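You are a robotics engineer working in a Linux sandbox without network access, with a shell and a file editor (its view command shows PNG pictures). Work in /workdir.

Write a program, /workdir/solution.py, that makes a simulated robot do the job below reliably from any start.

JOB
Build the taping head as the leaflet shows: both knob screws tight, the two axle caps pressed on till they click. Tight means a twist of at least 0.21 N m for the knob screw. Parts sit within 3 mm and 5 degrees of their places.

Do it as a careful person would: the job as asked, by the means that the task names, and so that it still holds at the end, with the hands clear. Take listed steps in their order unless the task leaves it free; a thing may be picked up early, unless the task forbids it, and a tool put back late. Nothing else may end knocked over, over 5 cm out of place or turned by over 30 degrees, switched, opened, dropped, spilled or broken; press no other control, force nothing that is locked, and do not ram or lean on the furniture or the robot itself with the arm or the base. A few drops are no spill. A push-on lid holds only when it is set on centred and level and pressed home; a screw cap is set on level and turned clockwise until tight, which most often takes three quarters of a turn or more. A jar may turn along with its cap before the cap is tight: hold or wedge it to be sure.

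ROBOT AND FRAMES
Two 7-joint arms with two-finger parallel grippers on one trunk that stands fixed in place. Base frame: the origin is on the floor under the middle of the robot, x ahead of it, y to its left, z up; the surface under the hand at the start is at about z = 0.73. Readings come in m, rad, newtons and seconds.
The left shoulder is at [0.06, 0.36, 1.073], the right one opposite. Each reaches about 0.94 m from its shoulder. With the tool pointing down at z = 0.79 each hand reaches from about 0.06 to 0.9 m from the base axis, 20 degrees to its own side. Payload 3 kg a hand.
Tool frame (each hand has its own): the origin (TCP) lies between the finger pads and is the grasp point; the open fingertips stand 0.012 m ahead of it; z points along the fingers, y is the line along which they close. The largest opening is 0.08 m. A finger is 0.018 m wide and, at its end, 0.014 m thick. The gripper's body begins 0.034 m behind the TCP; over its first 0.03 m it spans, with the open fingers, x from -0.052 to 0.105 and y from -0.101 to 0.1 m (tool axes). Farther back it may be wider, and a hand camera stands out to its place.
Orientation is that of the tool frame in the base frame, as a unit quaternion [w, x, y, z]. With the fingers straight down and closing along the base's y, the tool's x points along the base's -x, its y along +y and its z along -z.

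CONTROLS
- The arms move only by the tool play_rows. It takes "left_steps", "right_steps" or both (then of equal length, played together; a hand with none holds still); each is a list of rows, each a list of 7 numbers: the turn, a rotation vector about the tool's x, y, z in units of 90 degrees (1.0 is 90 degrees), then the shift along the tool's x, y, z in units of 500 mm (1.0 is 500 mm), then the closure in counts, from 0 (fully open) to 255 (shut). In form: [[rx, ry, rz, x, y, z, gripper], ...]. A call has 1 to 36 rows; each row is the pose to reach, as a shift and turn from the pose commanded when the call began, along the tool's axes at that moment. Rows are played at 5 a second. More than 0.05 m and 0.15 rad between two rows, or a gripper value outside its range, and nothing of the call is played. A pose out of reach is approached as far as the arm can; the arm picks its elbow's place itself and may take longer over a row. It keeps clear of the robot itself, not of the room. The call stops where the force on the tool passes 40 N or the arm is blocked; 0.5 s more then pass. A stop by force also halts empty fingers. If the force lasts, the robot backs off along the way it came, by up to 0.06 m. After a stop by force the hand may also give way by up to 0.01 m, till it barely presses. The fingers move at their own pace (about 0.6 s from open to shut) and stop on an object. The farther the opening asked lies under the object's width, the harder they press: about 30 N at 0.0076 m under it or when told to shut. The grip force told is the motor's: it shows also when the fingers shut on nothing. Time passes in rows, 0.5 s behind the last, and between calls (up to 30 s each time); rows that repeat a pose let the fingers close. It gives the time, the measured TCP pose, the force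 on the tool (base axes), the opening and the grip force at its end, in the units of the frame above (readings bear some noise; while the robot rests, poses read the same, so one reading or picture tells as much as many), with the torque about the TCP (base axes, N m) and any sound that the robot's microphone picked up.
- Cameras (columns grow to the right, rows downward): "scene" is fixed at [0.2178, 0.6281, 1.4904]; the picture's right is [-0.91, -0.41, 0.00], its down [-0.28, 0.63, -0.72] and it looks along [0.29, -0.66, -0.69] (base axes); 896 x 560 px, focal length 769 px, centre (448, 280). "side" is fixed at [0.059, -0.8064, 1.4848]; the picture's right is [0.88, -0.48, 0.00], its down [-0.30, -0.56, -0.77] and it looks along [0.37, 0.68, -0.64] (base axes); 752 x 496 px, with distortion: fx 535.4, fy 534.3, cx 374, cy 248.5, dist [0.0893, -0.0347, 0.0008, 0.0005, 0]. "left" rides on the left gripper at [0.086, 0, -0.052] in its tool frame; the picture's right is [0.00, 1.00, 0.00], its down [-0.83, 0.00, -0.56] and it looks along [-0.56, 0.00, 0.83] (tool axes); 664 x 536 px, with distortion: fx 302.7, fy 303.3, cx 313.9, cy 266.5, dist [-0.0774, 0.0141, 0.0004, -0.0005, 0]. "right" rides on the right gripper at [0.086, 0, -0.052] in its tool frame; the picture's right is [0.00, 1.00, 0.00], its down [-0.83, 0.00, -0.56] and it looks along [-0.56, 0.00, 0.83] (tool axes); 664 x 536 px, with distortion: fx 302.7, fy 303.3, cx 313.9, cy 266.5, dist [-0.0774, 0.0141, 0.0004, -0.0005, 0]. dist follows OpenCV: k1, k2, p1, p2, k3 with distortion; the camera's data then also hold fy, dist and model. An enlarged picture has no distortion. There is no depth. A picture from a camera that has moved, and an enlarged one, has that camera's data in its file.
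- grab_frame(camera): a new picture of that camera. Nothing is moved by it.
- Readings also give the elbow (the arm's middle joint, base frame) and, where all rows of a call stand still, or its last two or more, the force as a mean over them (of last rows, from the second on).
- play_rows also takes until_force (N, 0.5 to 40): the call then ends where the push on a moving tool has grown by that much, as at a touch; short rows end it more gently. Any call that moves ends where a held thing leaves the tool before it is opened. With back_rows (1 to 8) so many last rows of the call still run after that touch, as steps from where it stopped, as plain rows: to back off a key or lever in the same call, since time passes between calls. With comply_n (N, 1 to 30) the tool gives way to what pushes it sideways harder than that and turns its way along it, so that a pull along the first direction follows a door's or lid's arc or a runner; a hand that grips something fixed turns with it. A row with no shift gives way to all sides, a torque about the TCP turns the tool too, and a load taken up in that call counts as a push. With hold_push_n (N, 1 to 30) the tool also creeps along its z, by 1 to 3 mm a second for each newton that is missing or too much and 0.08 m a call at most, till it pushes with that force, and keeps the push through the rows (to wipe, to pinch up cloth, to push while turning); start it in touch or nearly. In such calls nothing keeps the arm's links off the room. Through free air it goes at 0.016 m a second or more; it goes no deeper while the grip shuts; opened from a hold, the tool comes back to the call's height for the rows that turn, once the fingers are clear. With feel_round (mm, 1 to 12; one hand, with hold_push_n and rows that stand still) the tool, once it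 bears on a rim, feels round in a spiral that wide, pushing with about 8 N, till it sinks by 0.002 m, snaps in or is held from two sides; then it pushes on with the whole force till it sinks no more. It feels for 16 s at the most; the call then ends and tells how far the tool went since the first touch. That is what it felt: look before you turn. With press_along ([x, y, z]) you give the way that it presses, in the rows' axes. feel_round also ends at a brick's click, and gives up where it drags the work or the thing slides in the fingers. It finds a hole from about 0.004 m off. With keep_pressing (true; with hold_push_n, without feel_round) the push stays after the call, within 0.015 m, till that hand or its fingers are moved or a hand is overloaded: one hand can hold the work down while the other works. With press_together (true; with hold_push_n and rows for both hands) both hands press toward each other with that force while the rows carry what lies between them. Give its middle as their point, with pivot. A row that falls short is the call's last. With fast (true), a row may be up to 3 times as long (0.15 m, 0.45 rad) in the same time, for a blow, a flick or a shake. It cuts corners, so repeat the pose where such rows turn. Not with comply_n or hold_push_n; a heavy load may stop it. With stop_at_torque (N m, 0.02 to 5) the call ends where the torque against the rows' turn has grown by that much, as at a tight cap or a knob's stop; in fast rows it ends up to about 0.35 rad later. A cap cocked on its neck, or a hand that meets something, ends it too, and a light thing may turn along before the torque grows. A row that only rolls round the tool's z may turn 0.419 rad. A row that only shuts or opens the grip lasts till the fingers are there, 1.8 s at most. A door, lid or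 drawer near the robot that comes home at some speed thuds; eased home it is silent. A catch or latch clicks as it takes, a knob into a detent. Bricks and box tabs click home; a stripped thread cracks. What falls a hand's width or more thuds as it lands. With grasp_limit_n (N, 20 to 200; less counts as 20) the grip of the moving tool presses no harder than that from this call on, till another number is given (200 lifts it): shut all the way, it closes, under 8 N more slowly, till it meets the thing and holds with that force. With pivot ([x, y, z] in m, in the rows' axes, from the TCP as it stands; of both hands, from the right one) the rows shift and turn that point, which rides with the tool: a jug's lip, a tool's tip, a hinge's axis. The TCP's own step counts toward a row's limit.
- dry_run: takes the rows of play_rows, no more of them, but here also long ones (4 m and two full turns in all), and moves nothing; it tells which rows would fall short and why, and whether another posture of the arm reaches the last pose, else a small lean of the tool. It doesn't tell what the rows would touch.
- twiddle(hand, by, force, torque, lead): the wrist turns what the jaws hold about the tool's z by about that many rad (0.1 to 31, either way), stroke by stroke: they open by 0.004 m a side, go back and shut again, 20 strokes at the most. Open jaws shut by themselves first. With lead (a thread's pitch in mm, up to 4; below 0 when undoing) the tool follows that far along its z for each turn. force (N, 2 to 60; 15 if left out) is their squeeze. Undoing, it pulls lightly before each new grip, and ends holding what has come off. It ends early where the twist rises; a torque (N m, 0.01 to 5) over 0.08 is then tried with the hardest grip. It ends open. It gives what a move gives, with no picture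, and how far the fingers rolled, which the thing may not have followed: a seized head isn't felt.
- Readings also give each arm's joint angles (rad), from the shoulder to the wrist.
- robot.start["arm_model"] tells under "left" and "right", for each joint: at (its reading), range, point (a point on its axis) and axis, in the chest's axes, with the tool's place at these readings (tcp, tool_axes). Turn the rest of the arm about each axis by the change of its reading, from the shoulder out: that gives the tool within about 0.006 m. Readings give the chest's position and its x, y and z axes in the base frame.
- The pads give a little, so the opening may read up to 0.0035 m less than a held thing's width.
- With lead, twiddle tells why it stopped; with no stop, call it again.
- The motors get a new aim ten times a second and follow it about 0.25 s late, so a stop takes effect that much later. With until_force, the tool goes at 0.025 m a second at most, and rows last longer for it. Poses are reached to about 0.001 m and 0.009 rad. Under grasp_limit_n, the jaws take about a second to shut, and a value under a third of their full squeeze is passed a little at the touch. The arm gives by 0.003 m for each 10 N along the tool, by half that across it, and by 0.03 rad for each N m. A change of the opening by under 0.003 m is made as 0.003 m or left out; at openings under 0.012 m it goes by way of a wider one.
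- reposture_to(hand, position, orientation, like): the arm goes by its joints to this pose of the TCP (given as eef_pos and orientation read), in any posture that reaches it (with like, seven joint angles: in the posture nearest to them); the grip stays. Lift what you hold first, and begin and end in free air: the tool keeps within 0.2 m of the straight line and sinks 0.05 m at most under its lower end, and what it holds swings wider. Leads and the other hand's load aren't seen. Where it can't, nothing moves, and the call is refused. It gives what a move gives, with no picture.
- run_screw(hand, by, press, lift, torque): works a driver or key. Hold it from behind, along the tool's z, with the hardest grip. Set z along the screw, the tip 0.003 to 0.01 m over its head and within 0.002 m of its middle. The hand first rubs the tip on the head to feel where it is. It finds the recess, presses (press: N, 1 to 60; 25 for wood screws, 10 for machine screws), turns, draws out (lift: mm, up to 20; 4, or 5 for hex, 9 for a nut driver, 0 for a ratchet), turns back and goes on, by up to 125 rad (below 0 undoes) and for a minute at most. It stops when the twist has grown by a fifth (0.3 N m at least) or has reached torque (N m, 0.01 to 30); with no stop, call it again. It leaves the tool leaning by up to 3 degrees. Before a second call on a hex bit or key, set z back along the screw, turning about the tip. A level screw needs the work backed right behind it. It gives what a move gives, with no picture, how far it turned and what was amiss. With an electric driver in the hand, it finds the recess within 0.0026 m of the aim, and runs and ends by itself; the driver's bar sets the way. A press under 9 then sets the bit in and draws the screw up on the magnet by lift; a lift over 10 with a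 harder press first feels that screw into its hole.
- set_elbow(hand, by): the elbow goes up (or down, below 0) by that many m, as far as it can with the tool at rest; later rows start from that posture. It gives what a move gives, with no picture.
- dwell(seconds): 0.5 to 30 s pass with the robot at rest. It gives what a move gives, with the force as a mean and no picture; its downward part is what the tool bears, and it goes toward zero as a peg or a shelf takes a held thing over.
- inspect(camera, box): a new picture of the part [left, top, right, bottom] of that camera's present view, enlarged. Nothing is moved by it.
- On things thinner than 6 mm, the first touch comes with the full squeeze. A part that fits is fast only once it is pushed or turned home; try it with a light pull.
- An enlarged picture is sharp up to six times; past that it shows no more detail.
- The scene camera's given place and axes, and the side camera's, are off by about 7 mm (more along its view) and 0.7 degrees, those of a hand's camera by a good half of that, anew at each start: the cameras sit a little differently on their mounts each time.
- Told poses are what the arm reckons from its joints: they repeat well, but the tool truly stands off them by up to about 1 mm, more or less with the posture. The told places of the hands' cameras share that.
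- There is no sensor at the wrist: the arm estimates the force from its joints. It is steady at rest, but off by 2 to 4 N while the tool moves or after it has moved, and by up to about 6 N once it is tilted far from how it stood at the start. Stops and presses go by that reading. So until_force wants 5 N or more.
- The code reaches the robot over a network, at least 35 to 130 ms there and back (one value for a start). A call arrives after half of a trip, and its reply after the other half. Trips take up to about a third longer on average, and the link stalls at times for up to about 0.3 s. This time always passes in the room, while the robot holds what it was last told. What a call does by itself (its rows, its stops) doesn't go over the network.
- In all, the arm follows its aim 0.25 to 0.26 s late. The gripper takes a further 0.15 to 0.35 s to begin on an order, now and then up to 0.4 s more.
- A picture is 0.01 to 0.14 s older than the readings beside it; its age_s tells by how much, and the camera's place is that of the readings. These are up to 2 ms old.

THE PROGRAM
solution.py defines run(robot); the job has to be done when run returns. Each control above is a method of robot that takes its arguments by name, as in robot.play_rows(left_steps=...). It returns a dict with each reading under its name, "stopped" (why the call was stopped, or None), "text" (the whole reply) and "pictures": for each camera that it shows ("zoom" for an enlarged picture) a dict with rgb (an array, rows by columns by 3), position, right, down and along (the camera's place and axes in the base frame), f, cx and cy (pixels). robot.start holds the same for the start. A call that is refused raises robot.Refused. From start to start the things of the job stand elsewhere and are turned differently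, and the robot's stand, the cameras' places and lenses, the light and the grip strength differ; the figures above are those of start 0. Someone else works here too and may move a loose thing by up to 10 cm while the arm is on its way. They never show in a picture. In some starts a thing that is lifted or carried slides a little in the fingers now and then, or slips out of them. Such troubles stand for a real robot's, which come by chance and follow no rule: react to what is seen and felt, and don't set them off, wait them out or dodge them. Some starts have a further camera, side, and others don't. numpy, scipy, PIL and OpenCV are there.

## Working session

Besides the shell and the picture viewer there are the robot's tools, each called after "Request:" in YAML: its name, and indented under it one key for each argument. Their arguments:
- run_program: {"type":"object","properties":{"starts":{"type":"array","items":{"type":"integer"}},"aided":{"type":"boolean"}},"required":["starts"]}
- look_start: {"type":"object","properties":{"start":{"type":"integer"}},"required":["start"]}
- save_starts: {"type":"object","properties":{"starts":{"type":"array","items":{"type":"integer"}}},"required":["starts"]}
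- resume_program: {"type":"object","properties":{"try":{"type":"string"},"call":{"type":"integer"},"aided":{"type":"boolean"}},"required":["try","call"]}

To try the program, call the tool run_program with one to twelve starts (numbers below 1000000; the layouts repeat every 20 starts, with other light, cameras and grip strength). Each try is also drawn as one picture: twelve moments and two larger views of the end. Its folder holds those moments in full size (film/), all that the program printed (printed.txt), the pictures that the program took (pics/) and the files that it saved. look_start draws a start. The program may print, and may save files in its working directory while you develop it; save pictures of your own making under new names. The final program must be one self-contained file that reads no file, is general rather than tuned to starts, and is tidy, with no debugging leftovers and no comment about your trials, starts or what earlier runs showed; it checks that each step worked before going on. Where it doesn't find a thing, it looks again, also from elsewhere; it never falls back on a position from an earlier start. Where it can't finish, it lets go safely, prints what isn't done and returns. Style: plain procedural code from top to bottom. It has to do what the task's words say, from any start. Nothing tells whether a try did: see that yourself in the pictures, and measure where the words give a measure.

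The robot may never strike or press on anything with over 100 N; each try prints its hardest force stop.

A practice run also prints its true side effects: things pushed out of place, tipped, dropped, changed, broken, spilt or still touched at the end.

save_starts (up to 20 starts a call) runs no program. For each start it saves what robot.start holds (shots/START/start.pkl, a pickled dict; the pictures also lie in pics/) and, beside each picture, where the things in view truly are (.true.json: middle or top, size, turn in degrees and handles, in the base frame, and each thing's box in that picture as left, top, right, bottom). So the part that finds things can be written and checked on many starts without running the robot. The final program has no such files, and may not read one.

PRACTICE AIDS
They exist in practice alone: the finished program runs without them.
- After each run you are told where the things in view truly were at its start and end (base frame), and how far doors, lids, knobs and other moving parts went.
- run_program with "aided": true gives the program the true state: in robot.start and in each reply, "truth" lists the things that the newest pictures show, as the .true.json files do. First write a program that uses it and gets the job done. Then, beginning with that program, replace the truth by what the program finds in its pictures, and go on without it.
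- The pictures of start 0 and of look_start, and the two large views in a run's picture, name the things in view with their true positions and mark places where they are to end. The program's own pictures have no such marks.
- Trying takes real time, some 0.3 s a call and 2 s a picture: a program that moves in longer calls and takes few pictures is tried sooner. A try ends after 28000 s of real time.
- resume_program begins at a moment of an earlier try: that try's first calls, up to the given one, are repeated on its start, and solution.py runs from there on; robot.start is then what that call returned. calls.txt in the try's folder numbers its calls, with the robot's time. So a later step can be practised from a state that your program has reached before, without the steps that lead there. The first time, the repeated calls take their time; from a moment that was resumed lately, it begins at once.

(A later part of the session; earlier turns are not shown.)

Request:
run_program:
  starts: [160,161,162,163,164,165,166,167,168,169,170,171]
  aided: false

```text
start 160: the program ran to its end; ended at 1085 s after 609 calls; force stops 1, the hardest at 40 N; side effects: none; picture: runs/036_start160/film.png
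truly, at the start (base frame, m): head frame middle [0.445, -0.008, 0.778], turned -85.0 degrees; spacer sleeve middle [0.491, 0.192, 0.764], turned -99.0 degrees; spacer sleeve middle [0.689, 0.316, 0.764], turned 137.0 degrees; guide roller middle [0.421, 0.236, 0.763], turned 148.0 degrees; guide roller middle [0.336, -0.032, 0.763], turned -83.0 degrees; guide roller middle [0.335, 0.174, 0.763], turned 112.0 degrees; wiper roller middle [0.649, 0.198, 0.763], turned -75.0 degrees; press roller middle [0.58, 0.057, 0.758], turned -97.0 degrees; flanged bush middle [0.321, -0.161, 0.739], turned 178.0 degrees; flanged bush middle [0.415, 0.152, 0.739], turned -76.0 degrees; tape chute middle [0.466, 0.263, 0.763], turned -85.0 degrees; cover plate middle [0.455, -0.454, 0.746], turned -92.0 degrees; knob screw middle [0.648, -0.326, 0.74], turned -102.0 degrees; knob screw middle [0.575, -0.257, 0.74], turned 71.0 degrees; axle cap middle [0.512, -0.185, 0.738], turned 26.0 degrees; axle cap middle [0.583, -0.485, 0.738], turned -34.0 degrees
truly, at the end (base frame, m): head frame middle [0.444, -0.009, 0.778], turned -85.0 degrees; spacer sleeve middle [0.387, 0.084, 0.777], turned -116.0 degrees; spacer sleeve middle [0.502, -0.102, 0.777], turned 97.0 degrees; guide roller middle [0.477, 0.082, 0.776], turned 75.0 degrees; guide roller middle [0.433, 0.046, 0.776], turned -151.0 degrees; guide roller middle [0.487, 0.007, 0.776], turned 106.0 degrees; wiper roller middle [0.415, -0.104, 0.776], turned -107.0 degrees; press roller middle [0.459, -0.051, 0.777], turned -51.0 degrees; flanged bush middle [0.458, -0.052, 0.752], turned -177.0 degrees; flanged bush middle [0.458, -0.052, 0.801], turned -62.0 degrees; tape chute middle [0.399, -0.011, 0.776], turned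 -85.0 degrees; cover plate middle [0.444, -0.01, 0.826], turned -85.0 degrees; knob screw middle [0.387, 0.084, 0.821], turned -53.0 degrees; knob screw middle [0.501, -0.102, 0.821], turned 152.0 degrees; axle cap middle [0.415, -0.104, 0.825], turned 32.0 degrees; axle cap middle [0.458, -0.052, 0.825], turned -27.0 degrees

start 161: the program ran to its end; ended at 1241 s after 720 calls; force stops 0; side effects: none; picture: runs/036_start161/film.png
truly, at the start (base frame, m): head frame middle [0.442, -0.011, 0.778], turned 91.0 degrees; spacer sleeve middle [0.423, 0.381, 0.764], turned -168.0 degrees; spacer sleeve middle [0.567, 0.071, 0.764], turned 18.0 degrees; guide roller middle [0.554, 0.25, 0.763], turned 62.0 degrees; guide roller middle [0.603, -0.039, 0.763], turned -14.0 degrees; guide roller middle [0.703, 0.214, 0.763], turned 39.0 degrees; wiper roller middle [0.454, 0.325, 0.763], turned -173.0 degrees; press roller middle [0.478, 0.174, 0.758], turned 20.0 degrees; flanged bush middle [0.337, 0.025, 0.739], turned 26.0 degrees; flanged bush middle [0.367, 0.151, 0.739], turned -102.0 degrees; tape chute middle [0.348, 0.257, 0.763], turned 26.0 degrees; cover plate middle [0.376, -0.314, 0.746], turned -92.0 degrees; knob screw middle [0.542, -0.243, 0.74], turned -42.0 degrees; knob screw middle [0.575, -0.201, 0.74], turned -151.0 degrees; axle cap middle [0.599, 0.014, 0.738], turned 147.0 degrees; axle cap middle [0.461, -0.163, 0.738], turned -30.0 degrees
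truly, at the end (base frame, m): head frame middle [0.442, -0.011, 0.778], turned 91.0 degrees; spacer sleeve middle [0.392, 0.086, 0.777], turned -53.0 degrees; spacer sleeve middle [0.491, -0.108, 0.777], turned 58.0 degrees; guide roller middle [0.401, -0.1, 0.776], turned 18.0 degrees; guide roller middle [0.398, -0.024, 0.776], turned -121.0 degrees; guide roller middle [0.449, -0.067, 0.776], turned -70.0 degrees; wiper roller middle [0.478, 0.082, 0.776], turned -160.0 degrees; press roller middle [0.431, 0.033, 0.777], turned 1.0 degrees; flanged bush middle [0.431, 0.033, 0.752], turned -36.0 degrees; flanged bush middle [0.431, 0.033, 0.801], turned -47.0 degrees; tape chute middle [0.486, -0.012, 0.776], turned -89.0 degrees; cover plate middle [0.442, -0.011, 0.826], turned 91.0 degrees; knob screw middle [0.392, 0.086, 0.821], turned -12.0 degrees; knob screw middle [0.491, -0.108, 0.821], turned -147.0 degrees; axle cap middle [0.431, 0.033, 0.825], turned 93.0 degrees; axle cap middle [0.478, 0.082, 0.825], turned -25.0 degrees

start 162: the program ran to its end; ended at 1100 s after 625 calls; force stops 1, the hardest at 40 N; side effects: none; picture: runs/036_start162/film.png
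truly, at the start (base frame, m): head frame middle [0.401, -0.081, 0.778], turned -87.0 degrees; spacer sleeve middle [0.511, -0.221, 0.764], turned -172.0 degrees; spacer sleeve middle [0.56, 0.131, 0.764], turned -13.0 degrees; guide roller middle [0.41, 0.148, 0.763], turned -124.0 degrees; guide roller middle [0.539, -0.021, 0.763], turned -128.0 degrees; guide roller middle [0.254, 0.141, 0.763], turned -73.0 degrees; wiper roller middle [0.265, 0.228, 0.763], turned -46.0 degrees; press roller middle [0.466, 0.238, 0.758], turned 113.0 degrees; flanged bush middle [0.482, 0.104, 0.739], turned 131.0 degrees; flanged bush middle [0.288, 0.091, 0.739], turned -80.0 degrees; tape chute middle [0.267, -0.051, 0.763], turned -104.0 degrees; cover plate middle [0.311, -0.401, 0.746], turned -97.0 degrees; knob screw middle [0.539, -0.16, 0.74], turned 59.0 degrees; knob screw middle [0.438, -0.266, 0.74], turned -169.0 degrees; axle cap middle [0.522, -0.31, 0.738], turned -166.0 degrees; axle cap middle [0.411, -0.552, 0.738], turned -36.0 degrees
truly, at the end (base frame, m): head frame middle [0.4, -0.082, 0.778], turned -86.0 degrees; spacer sleeve middle [0.454, -0.177, 0.777], turned 158.0 degrees; spacer sleeve middle [0.347, 0.013, 0.777], turned -62.0 degrees; guide roller middle [0.436, 0.008, 0.776], turned -136.0 degrees; guide roller middle [0.443, -0.067, 0.776], turned -83.0 degrees; guide roller middle [0.39, -0.027, 0.776], turned 175.0 degrees; wiper roller middle [0.368, -0.176, 0.776], turned -117.0 degrees; press roller middle [0.413, -0.125, 0.777], turned 106.0 degrees; flanged bush middle [0.413, -0.125, 0.752], turned 130.0 degrees; flanged bush middle [0.413, -0.125, 0.801], turned -97.0 degrees; tape chute middle [0.355, -0.083, 0.776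], turned -86.0 degrees; cover plate middle [0.4, -0.082, 0.826], turned -86.0 degrees; knob screw middle [0.346, 0.013, 0.821], turned 142.0 degrees; knob screw middle [0.454, -0.177, 0.821], turned -62.0 degrees; axle cap middle [0.368, -0.176, 0.825], turned -141.0 degrees; axle cap middle [0.413, -0.125, 0.825], turned 18.0 degrees

start 163: the program ran to its end; ended at 1078 s after 636 calls; force stops 0; side effects: none; picture: runs/036_start163/film.png
truly, at the start (base frame, m): head frame middle [0.65, -0.05, 0.778], turned -90.0 degrees; spacer sleeve middle [0.782, 0.264, 0.764], turned -68.0 degrees; spacer sleeve middle [0.728, 0.175, 0.764], turned 151.0 degrees; guide roller middle [0.639, 0.257, 0.763], turned 127.0 degrees; guide roller middle [0.534, 0.052, 0.763], turned -9.0 degrees; guide roller middle [0.581, 0.185, 0.763], turned -4.0 degrees; wiper roller middle [0.576, 0.109, 0.763], turned -162.0 degrees; press roller middle [0.553, 0.272, 0.758], turned -41.0 degrees; flanged bush middle [0.711, 0.392, 0.739], turned 153.0 degrees; flanged bush middle [0.63, 0.207, 0.739], turned -94.0 degrees; tape chute middle [0.68, 0.105, 0.763], turned 10.0 degrees; cover plate middle [0.601, -0.327, 0.746], turned -90.0 degrees; knob screw middle [0.537, -0.046, 0.74], turned 179.0 degrees; knob screw middle [0.745, -0.118, 0.74], turned -90.0 degrees; axle cap middle [0.829, -0.217, 0.738], turned -50.0 degrees; axle cap middle [0.502, -0.315, 0.738], turned -44.0 degrees
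truly, at the end (base frame, m): head frame middle [0.649, -0.05, 0.778], turned -90.0 degrees; spacer sleeve middle [0.697, -0.149, 0.777], turned -72.0 degrees; spacer sleeve middle [0.601, 0.048, 0.777], turned 133.0 degrees; guide roller middle [0.693, -0.039, 0.776], turned 112.0 degrees; guide roller middle [0.644, 0.006, 0.776], turned -91.0 degrees; guide roller middle [0.691, 0.037, 0.776], turned -34.0 degrees; wiper roller middle [0.611, -0.142, 0.776], turned -176.0 degrees; press roller middle [0.659, -0.095, 0.777], turned -159.0 degrees; flanged bush middle [0.659, -0.095, 0.752], turned 137.0 degrees; flanged bush middle [0.659, -0.095, 0.801], turned 178.0 degrees; tape chute middle [0.605, -0.048, 0.776], turned -90.0 degrees; cover plate middle [0.649, -0.051, 0.826], turned -90.0 degrees; knob screw middle [0.697, -0.148, 0.821], turned -68.0 degrees; knob screw middle [0.601, 0.048, 0.821], turned -12.0 degrees; axle cap middle [0.611, -0.142, 0.825], turned 21.0 degrees; axle cap middle [0.659, -0.094, 0.825], turned -26.0 degrees

start 164: the program ran to its end; ended at 1051 s after 593 calls; force stops 0; side effects: none; picture: runs/036_start164/film.png
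truly, at the start (base frame, m): head frame middle [0.585, -0.044, 0.778], turned 82.0 degrees; spacer sleeve middle [0.529, 0.116, 0.764], turned 45.0 degrees; spacer sleeve middle [0.397, 0.322, 0.764], turned 113.0 degrees; guide roller middle [0.372, 0.223, 0.763], turned 67.0 degrees; guide roller middle [0.443, -0.155, 0.763], turned -118.0 degrees; guide roller middle [0.527, 0.185, 0.763], turned -168.0 degrees; wiper roller middle [0.608, 0.298, 0.763], turned 139.0 degrees; press roller middle [0.615, 0.217, 0.758], turned -106.0 degrees; flanged bush middle [0.461, 0.155, 0.739], turned -25.0 degrees; flanged bush middle [0.377, 0.108, 0.739], turned -78.0 degrees; tape chute middle [0.453, -0.022, 0.763], turned -51.0 degrees; cover plate middle [0.441, -0.349, 0.746], turned -89.0 degrees; knob screw middle [0.387, -0.168, 0.74], turned 58.0 degrees; knob screw middle [0.673, -0.372, 0.74], turned -39.0 degrees; axle cap middle [0.428, 0.052, 0.738], turned -136.0 degrees; axle cap middle [0.379, -0.056, 0.738], turned -148.0 degrees
truly, at the end (base frame, m): head frame middle [0.585, -0.045, 0.778], turned 82.0 degrees; spacer sleeve middle [0.617, -0.149, 0.777], turned 21.0 degrees; spacer sleeve middle [0.552, 0.059, 0.777], turned 98.0 degrees; guide roller middle [0.583, -0.101, 0.776], turned 51.0 degrees; guide roller middle [0.539, -0.05, 0.776], turned -89.0 degrees; guide roller middle [0.53, -0.126, 0.776], turned 169.0 degrees; wiper roller middle [0.635, 0.041, 0.776], turned 65.0 degrees; press roller middle [0.582, 0.0, 0.777], turned -145.0 degrees; flanged bush middle [0.581, 0.001, 0.752], turned 45.0 degrees; flanged bush middle [0.581, 0.0, 0.801], turned -70.0 degrees; tape chute middle [0.629, -0.053, 0.776], turned 81.0 degrees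; cover plate middle [0.585, -0.045, 0.826], turned 82.0 degrees; knob screw middle [0.551, 0.059, 0.821], turned 179.0 degrees; knob screw middle [0.618, -0.149, 0.821], turned 114.0 degrees; axle cap middle [0.636, 0.041, 0.825], turned -78.0 degrees; axle cap middle [0.581, 0.0, 0.825], turned -153.0 degrees

start 165: the program ran to its end; ended at 1043 s after 601 calls; force stops 0; side effects: none; picture: runs/036_start165/film.png
truly, at the start (base frame, m): head frame middle [0.56, -0.11, 0.778], turned 87.0 degrees; spacer sleeve middle [0.567, 0.215, 0.764], turned -45.0 degrees; spacer sleeve middle [0.472, 0.141, 0.764], turned 78.0 degrees; guide roller middle [0.399, -0.222, 0.763], turned -106.0 degrees; guide roller middle [0.415, -0.133, 0.763], turned -122.0 degrees; guide roller middle [0.548, 0.075, 0.763], turned 122.0 degrees; wiper roller middle [0.543, 0.135, 0.763], turned -56.0 degrees; press roller middle [0.643, 0.054, 0.758], turned 76.0 degrees; flanged bush middle [0.44, 0.249, 0.739], turned -101.0 degrees; flanged bush middle [0.459, 0.076, 0.739], turned -57.0 degrees; tape chute middle [0.538, 0.315, 0.763], turned 135.0 degrees; cover plate middle [0.457, -0.408, 0.746], turned -102.0 degrees; knob screw middle [0.701, -0.243, 0.74], turned 12.0 degrees; knob screw middle [0.706, -0.437, 0.74], turned 77.0 degrees; axle cap middle [0.608, -0.272, 0.738], turned 174.0 degrees; axle cap middle [0.669, -0.475, 0.738], turned 69.0 degrees
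truly, at the end (base frame, m): head frame middle [0.56, -0.11, 0.778], turned 87.0 degrees; spacer sleeve middle [0.516, -0.009, 0.777], turned -66.0 degrees; spacer sleeve middle [0.602, -0.21, 0.777], turned 54.0 degrees; guide roller middle [0.515, -0.119, 0.776], turned -94.0 degrees; guide roller middle [0.563, -0.166, 0.776], turned -78.0 degrees; guide roller middle [0.514, -0.196, 0.776], turned 107.0 degrees; wiper roller middle [0.602, -0.019, 0.776], turned -97.0 degrees; press roller middle [0.552, -0.065, 0.777], turned 54.0 degrees; flanged bush middle [0.552, -0.065, 0.752], turned -76.0 degrees; flanged bush middle [0.552, -0.065, 0.801], turned -52.0 degrees; tape chute middle [0.604, -0.114, 0.776], turned 87.0 degrees; cover plate middle [0.56, -0.109, 0.826], turned 87.0 degrees; knob screw middle [0.516, -0.009, 0.821], turned -102.0 degrees; knob screw middle [0.603, -0.21, 0.821], turned 141.0 degrees; axle cap middle [0.602, -0.02, 0.825], turned 116.0 degrees; axle cap middle [0.552, -0.065, 0.825], turned 172.0 degrees

start 166: the program ran to its end; ended at 1087 s after 613 calls; force stops 0; side effects: none; picture: runs/036_start166/film.png
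truly, at the start (base frame, m): head frame middle [0.408, -0.049, 0.778], turned -90.0 degrees; spacer sleeve middle [0.565, -0.075, 0.764], turned -133.0 degrees; spacer sleeve middle [0.426, 0.397, 0.764], turned -134.0 degrees; guide roller middle [0.509, 0.227, 0.763], turned -2.0 degrees; guide roller middle [0.551, 0.212, 0.763], turned -93.0 degrees; guide roller middle [0.258, -0.03, 0.763], turned 103.0 degrees; wiper roller middle [0.402, 0.127, 0.763], turned 178.0 degrees; press roller middle [0.292, -0.095, 0.758], turned 174.0 degrees; flanged bush middle [0.46, 0.108, 0.739], turned 127.0 degrees; flanged bush middle [0.356, 0.239, 0.739], turned -128.0 degrees; tape chute middle [0.32, 0.127, 0.763], turned -147.0 degrees; cover plate middle [0.287, -0.312, 0.746], turned -90.0 degrees; knob screw middle [0.469, -0.443, 0.74], turned 26.0 degrees; knob screw middle [0.439, -0.191, 0.74], turned -165.0 degrees; axle cap middle [0.224, -0.167, 0.738], turned -47.0 degrees; axle cap middle [0.557, 0.0, 0.738], turned 114.0 degrees
truly, at the end (base frame, m): head frame middle [0.407, -0.049, 0.778], turned -90.0 degrees; spacer sleeve middle [0.456, -0.147, 0.777], turned 132.0 degrees; spacer sleeve middle [0.359, 0.048, 0.777], turned -179.0 degrees; guide roller middle [0.449, 0.039, 0.776], turned -46.0 degrees; guide roller middle [0.401, 0.007, 0.776], turned -145.0 degrees; guide roller middle [0.452, -0.037, 0.776], turned 147.0 degrees; wiper roller middle [0.37, -0.141, 0.776], turned 134.0 degrees; press roller middle [0.417, -0.093, 0.777], turned -137.0 degrees; flanged bush middle [0.418, -0.093, 0.752], turned -173.0 degrees; flanged bush middle [0.417, -0.093, 0.801], turned -179.0 degrees; tape chute middle [0.363, -0.047, 0.776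], turned -90.0 degrees; cover plate middle [0.407, -0.05, 0.826], turned -90.0 degrees; knob screw middle [0.456, -0.147, 0.821], turned 132.0 degrees; knob screw middle [0.359, 0.048, 0.821], turned -154.0 degrees; axle cap middle [0.37, -0.142, 0.825], turned -21.0 degrees; axle cap middle [0.418, -0.093, 0.825], turned 37.0 degrees

start 167: the program ran to its end; ended at 1053 s after 609 calls; force stops 0; side effects: none; picture: runs/036_start167/film.png
truly, at the start (base frame, m): head frame middle [0.489, -0.042, 0.778], turned -18.0 degrees; spacer sleeve middle [0.29, 0.155, 0.764], turned 88.0 degrees; spacer sleeve middle [0.503, 0.257, 0.764], turned -4.0 degrees; guide roller middle [0.359, 0.378, 0.763], turned 115.0 degrees; guide roller middle [0.428, 0.204, 0.763], turned 111.0 degrees; guide roller middle [0.342, 0.195, 0.763], turned 99.0 degrees; wiper roller middle [0.573, 0.281, 0.763], turned 48.0 degrees; press roller middle [0.557, 0.115, 0.758], turned 25.0 degrees; flanged bush middle [0.321, -0.072, 0.739], turned -65.0 degrees; flanged bush middle [0.333, 0.144, 0.739], turned -88.0 degrees; tape chute middle [0.403, 0.129, 0.763], turned 129.0 degrees; cover plate middle [0.383, -0.408, 0.746], turned 104.0 degrees; knob screw middle [0.593, -0.286, 0.74], turned 136.0 degrees; knob screw middle [0.591, -0.381, 0.74], turned -160.0 degrees; axle cap middle [0.584, -0.203, 0.738], turned -63.0 degrees; axle cap middle [0.323, -0.177, 0.738], turned 113.0 degrees
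truly, at the end (base frame, m): head frame middle [0.488, -0.042, 0.778], turned -18.0 degrees; spacer sleeve middle [0.596, -0.027, 0.777], turned 50.0 degrees; spacer sleeve middle [0.381, -0.057, 0.777], turned -42.0 degrees; guide roller middle [0.434, -0.03, 0.776], turned 28.0 degrees; guide roller middle [0.418, 0.025, 0.776], turned 95.0 degrees; guide roller middle [0.491, 0.003, 0.776], turned 82.0 degrees; wiper roller middle [0.564, -0.107, 0.776], turned 6.0 degrees; press roller middle [0.533, -0.047, 0.777], turned -10.0 degrees; flanged bush middle [0.533, -0.047, 0.752], turned -23.0 degrees; flanged bush middle [0.533, -0.047, 0.801], turned -35.0 degrees; tape chute middle [0.472, -0.084, 0.776], turned -18.0 degrees; cover plate middle [0.488, -0.042, 0.826], turned -18.0 degrees; knob screw middle [0.38, -0.058, 0.821], turned 139.0 degrees; knob screw middle [0.597, -0.027, 0.821], turned -24.0 degrees; axle cap middle [0.564, -0.107, 0.825], turned 15.0 degrees; axle cap middle [0.533, -0.046, 0.825], turned 73.0 degrees

start 168: the program ran to its end; ended at 1235 s after 897 calls; force stops 0; side effects: none; picture: runs/036_start168/film.png
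truly, at the start (base frame, m): head frame middle [0.382, -0.18, 0.778], turned -87.0 degrees; spacer sleeve middle [0.466, 0.079, 0.764], turned -73.0 degrees; spacer sleeve middle [0.516, 0.026, 0.764], turned -171.0 degrees; guide roller middle [0.51, -0.26, 0.763], turned 22.0 degrees; guide roller middle [0.598, 0.15, 0.763], turned -156.0 degrees; guide roller middle [0.529, -0.159, 0.763], turned -42.0 degrees; wiper roller middle [0.32, 0.221, 0.763], turned 1.0 degrees; press roller middle [0.306, 0.037, 0.758], turned 2.0 degrees; flanged bush middle [0.435, 0.014, 0.739], turned 37.0 degrees; flanged bush middle [0.241, 0.115, 0.739], turned -81.0 degrees; tape chute middle [0.269, -0.037, 0.763], turned 79.0 degrees; cover plate middle [0.307, -0.54, 0.746], turned 94.0 degrees; knob screw middle [0.423, -0.471, 0.74], turned -13.0 degrees; knob screw middle [0.555, -0.474, 0.74], turned -76.0 degrees; axle cap middle [0.522, -0.404, 0.738], turned 39.0 degrees; axle cap middle [0.277, -0.219, 0.738], turned 115.0 degrees
truly, at the end (base frame, m): head frame middle [0.378, -0.181, 0.778], turned -87.0 degrees; spacer sleeve middle [0.324, -0.086, 0.777], turned -86.0 degrees; spacer sleeve middle [0.431, -0.277, 0.777], turned -163.0 degrees; guide roller middle [0.369, -0.126, 0.776], turned 88.0 degrees; guide roller middle [0.415, -0.091, 0.776], turned 173.0 degrees; guide roller middle [0.421, -0.167, 0.776], turned -20.0 degrees; wiper roller middle [0.345, -0.275, 0.776], turned -68.0 degrees; press roller middle [0.39, -0.224, 0.777], turned 13.0 degrees; flanged bush middle [0.391, -0.224, 0.752], turned 70.0 degrees; flanged bush middle [0.391, -0.225, 0.801], turned -105.0 degrees; tape chute middle [0.334, -0.182, 0.776], turned -87.0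 degrees; cover plate middle [0.378, -0.182, 0.826], turned -87.0 degrees; knob screw middle [0.431, -0.276, 0.821], turned 67.0 degrees; knob screw middle [0.325, -0.086, 0.821], turned 106.0 degrees; axle cap middle [0.345, -0.275, 0.825], turned 76.0 degrees; axle cap middle [0.39, -0.224, 0.825], turned -160.0 degrees

start 169: the program ran to its end; ended at 1058 s after 563 calls; force stops 0; side effects: none; picture: runs/036_start169/film.png
truly, at the start (base frame, m): head frame middle [0.577, -0.087, 0.778], turned -81.0 degrees; spacer sleeve middle [0.601, 0.127, 0.764], turned 52.0 degrees; spacer sleeve middle [0.339, 0.028, 0.764], turned -180.0 degrees; guide roller middle [0.329, 0.173, 0.763], turned -75.0 degrees; guide roller middle [0.461, 0.033, 0.763], turned 83.0 degrees; guide roller middle [0.512, 0.186, 0.763], turned -81.0 degrees; wiper roller middle [0.5, 0.099, 0.763], turned 162.0 degrees; press roller middle [0.381, 0.29, 0.758], turned 44.0 degrees; flanged bush middle [0.403, -0.049, 0.739], turned -73.0 degrees; flanged bush middle [0.384, 0.144, 0.739], turned -104.0 degrees; tape chute middle [0.389, -0.152, 0.763], turned 90.0 degrees; cover plate middle [0.419, -0.411, 0.746], turned -107.0 degrees; knob screw middle [0.602, -0.256, 0.74], turned 107.0 degrees; knob screw middle [0.6, -0.519, 0.74], turned -16.0 degrees; axle cap middle [0.372, -0.23, 0.738], turned -45.0 degrees; axle cap middle [0.648, -0.361, 0.738], turned -118.0 degrees
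truly, at the end (base frame, m): head frame middle [0.576, -0.087, 0.778], turned -81.0 degrees; spacer sleeve middle [0.64, -0.177, 0.777], turned 65.0 degrees; spacer sleeve middle [0.513, 0.002, 0.777], turned 167.0 degrees; guide roller middle [0.561, -0.033, 0.776], turned -70.0 degrees; guide roller middle [0.618, -0.068, 0.776], turned 70.0 degrees; guide roller middle [0.604, 0.006, 0.776], turned -102.0 degrees; wiper roller middle [0.554, -0.184, 0.776], turned 148.0 degrees; press roller middle [0.594, -0.129, 0.777], turned -60.0 degrees; flanged bush middle [0.594, -0.129, 0.752], turned -64.0 degrees; flanged bush middle [0.593, -0.129, 0.801], turned 176.0 degrees; tape chute middle [0.532, -0.092, 0.776], turned -81.0 degrees; cover plate middle [0.576, -0.088, 0.826], turned -81.0 degrees; knob screw middle [0.64, -0.176, 0.821], turned 116.0 degrees; knob screw middle [0.513, 0.002, 0.821], turned 167.0 degrees; axle cap middle [0.554, -0.184, 0.825], turned -44.0 degrees; axle cap middle [0.593, -0.129, 0.825], turned -86.0 degrees

start 170: the program ran to its end; ended at 1136 s after 674 calls; force stops 0; side effects: none; picture: runs/036_start170/film.png
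truly, at the start (base frame, m): head frame middle [0.423, -0.146, 0.778], turned -85.0 degrees; spacer sleeve middle [0.378, 0.161, 0.764], turned 172.0 degrees; spacer sleeve middle [0.514, 0.076, 0.764], turned 46.0 degrees; guide roller middle [0.44, 0.031, 0.763], turned 13.0 degrees; guide roller middle [0.577, -0.003, 0.763], turned 96.0 degrees; guide roller middle [0.316, 0.173, 0.763], turned 40.0 degrees; wiper roller middle [0.372, 0.027, 0.763], turned -32.0 degrees; press roller middle [0.47, 0.158, 0.758], turned 115.0 degrees; flanged bush middle [0.279, -0.158, 0.739], turned -160.0 degrees; flanged bush middle [0.312, 0.014, 0.739], turned -56.0 degrees; tape chute middle [0.496, 0.239, 0.763], turned -143.0 degrees; cover plate middle [0.346, -0.42, 0.746], turned -90.0 degrees; knob screw middle [0.551, -0.212, 0.74], turned -158.0 degrees; knob screw middle [0.488, -0.337, 0.74], turned 124.0 degrees; axle cap middle [0.615, -0.441, 0.738], turned -12.0 degrees; axle cap middle [0.603, -0.381, 0.738], turned -36.0 degrees
truly, at the end (base frame, m): head frame middle [0.423, -0.147, 0.778], turned -85.0 degrees; spacer sleeve middle [0.48, -0.24, 0.777], turned 153.0 degrees; spacer sleeve middle [0.366, -0.054, 0.777], turned 29.0 degrees; guide roller middle [0.465, -0.131, 0.776], turned 43.0 degrees; guide roller middle [0.457, -0.055, 0.776], turned 53.0 degrees; guide roller middle [0.411, -0.092, 0.776], turned -84.0 degrees; wiper roller middle [0.393, -0.242, 0.776], turned 85.0 degrees; press roller middle [0.437, -0.19, 0.777], turned 95.0 degrees; flanged bush middle [0.437, -0.19, 0.752], turned -154.0 degrees; flanged bush middle [0.437, -0.19, 0.801], turned 14.0 degrees; tape chute middle [0.378, -0.149, 0.776], turned -85.0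 degrees; cover plate middle [0.423, -0.147, 0.826], turned -85.0 degrees; knob screw middle [0.366, -0.053, 0.821], turned -23.0 degrees; knob screw middle [0.479, -0.24, 0.821], turned 161.0 degrees; axle cap middle [0.437, -0.19, 0.825], turned 26.0 degrees; axle cap middle [0.393, -0.242, 0.825], turned -38.0 degrees

start 171: the program ran to its end; ended at 623 s after 419 calls; force stops 0; side effects: none; picture: runs/036_start171/film.png
truly, at the start (base frame, m): head frame middle [0.503, -0.069, 0.778], turned 90.0 degrees; spacer sleeve middle [0.639, 0.373, 0.764], turned -95.0 degrees; spacer sleeve middle [0.674, 0.198, 0.764], turned 110.0 degrees; guide roller middle [0.596, 0.14, 0.763], turned 13.0 degrees; guide roller middle [0.423, 0.263, 0.763], turned -63.0 degrees; guide roller middle [0.697, 0.252, 0.763], turned 146.0 degrees; wiper roller middle [0.654, -0.026, 0.763], turned -62.0 degrees; press roller middle [0.407, 0.318, 0.758], turned 179.0 degrees; flanged bush middle [0.383, -0.019, 0.739], turned 6.0 degrees; flanged bush middle [0.474, 0.093, 0.739], turned -76.0 degrees; tape chute middle [0.378, 0.047, 0.763], turned -40.0 degrees; cover plate middle [0.411, -0.367, 0.746], turned -95.0 degrees; knob screw middle [0.641, -0.146, 0.74], turned -13.0 degrees; knob screw middle [0.414, -0.126, 0.74], turned 5.0 degrees; axle cap middle [0.66, -0.303, 0.738], turned 40.0 degrees; axle cap middle [0.673, -0.438, 0.738], turned -34.0 degrees
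truly, at the end (base frame, m): head frame middle [0.504, -0.07, 0.778], turned 90.0 degrees; spacer sleeve middle [0.639, 0.373, 0.764], turned -95.0 degrees; spacer sleeve middle [0.674, 0.198, 0.764], turned 110.0 degrees; guide roller middle [0.462, -0.158, 0.776], turned -15.0 degrees; guide roller middle [0.46, -0.082, 0.776], turned -86.0 degrees; guide roller middle [0.686, -0.078, 0.742], turned -160.0 degrees; wiper roller middle [0.429, 0.159, 0.763], turned 27.0 degrees; press roller middle [0.494, -0.026, 0.777], turned 65.0 degrees; flanged bush middle [0.494, -0.026, 0.752], turned 56.0 degrees; flanged bush middle [0.494, -0.026, 0.801], turned -37.0 degrees; tape chute middle [0.378, 0.047, 0.763], turned -40.0 degrees; cover plate middle [0.411, -0.367, 0.746], turned -95.0 degrees; knob screw middle [0.591, -0.643, 0.74], turned -5.0 degrees; knob screw middle [0.414, -0.126, 0.74], turned 5.0 degrees; axle cap middle [0.66, -0.303, 0.738], turned 40.0 degrees; axle cap middle [0.673, -0.438, 0.738], turned -34.0 degrees
Stopped: no way was found to take the guide roller to its place.
Not fitted: guide roller, wiper roller, tape chute, spacer sleeve, spacer sleeve, cover plate, knob screw, knob screw, axle cap, axle cap
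```

View /workdir/runs/036_start171/film.png

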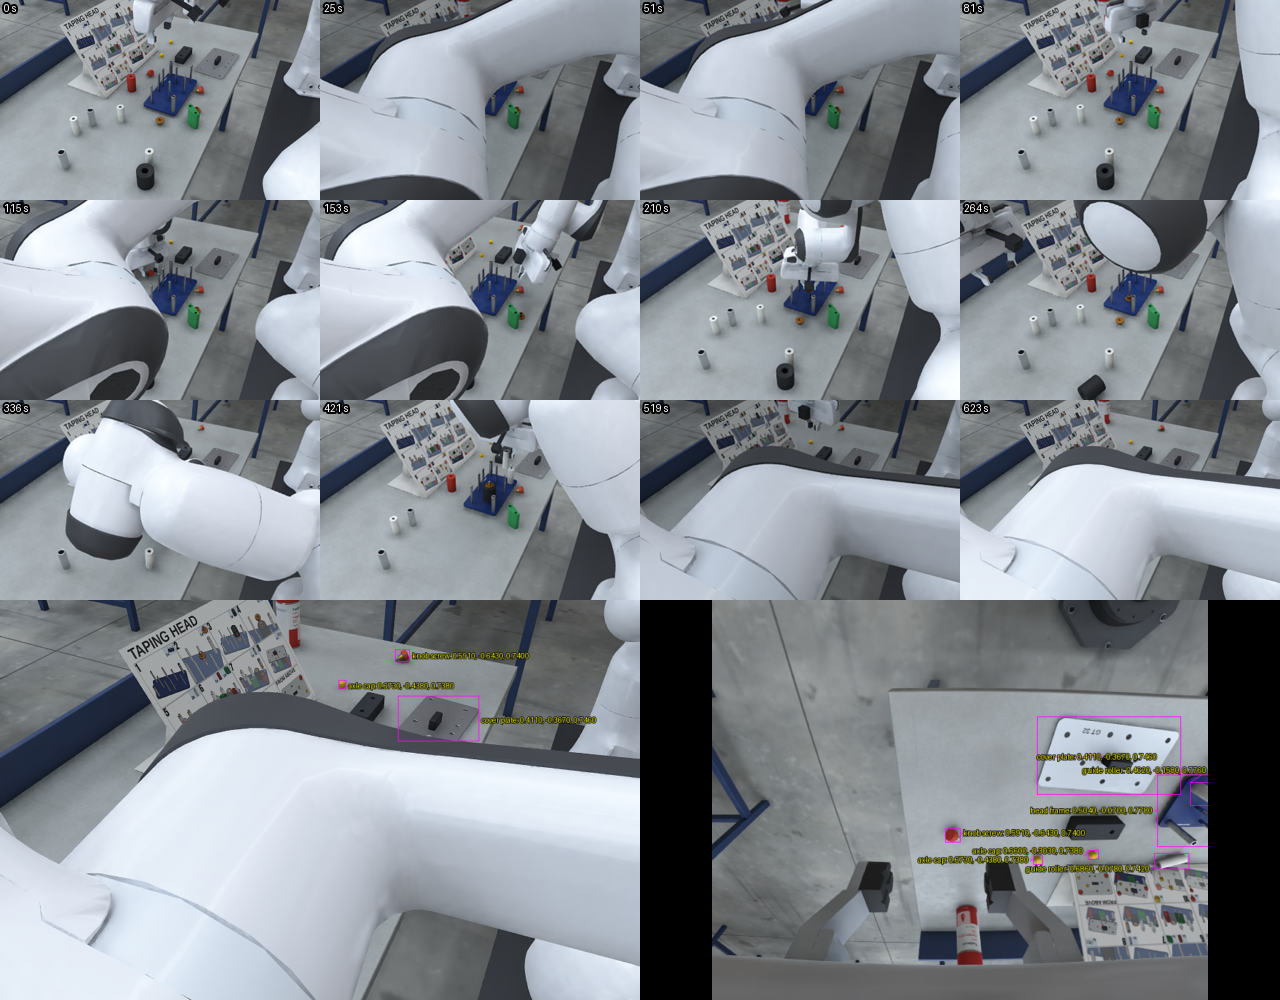

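```bash
cd /workdir; ls runs/036_start171 | head; cat runs/036_start171/printed.txt; wc -l runs/036_start171/calls.txt; sed -n 1,20p runs/036_start171/calls.txt | cut -c1-220; ls runs/036_start171/pics | wc -l
```

```text
calls.txt
film
film.png
pics
printed.txt
solution.py
Stopped: no way was found to take the guide roller to its place.
Not fitted: guide roller, wiper roller, tape chute, spacer sleeve, spacer sleeve, cover plate, knob screw, knob screw, axle cap, axle cap
419 runs/036_start171/calls.txt
1 0.1 s dry_run
2 3.9 s play_rows
3 3.9 s dry_run
4 6.7 s play_rows
5 6.8 s grab_frame
6 6.8 s dry_run
7 9.4 s play_rows
8 9.5 s grab_frame
9 9.6 s dry_run
10 12.3 s play_rows
11 12.4 s grab_frame
12 12.5 s dry_run
13 15.1 s play_rows
14 15.2 s grab_frame
15 15.2 s dry_run
16 20.0 s play_rows
17 20.1 s dry_run
18 22.7 s play_rows
19 22.7 s grab_frame
20 22.8 s dry_run
248
```

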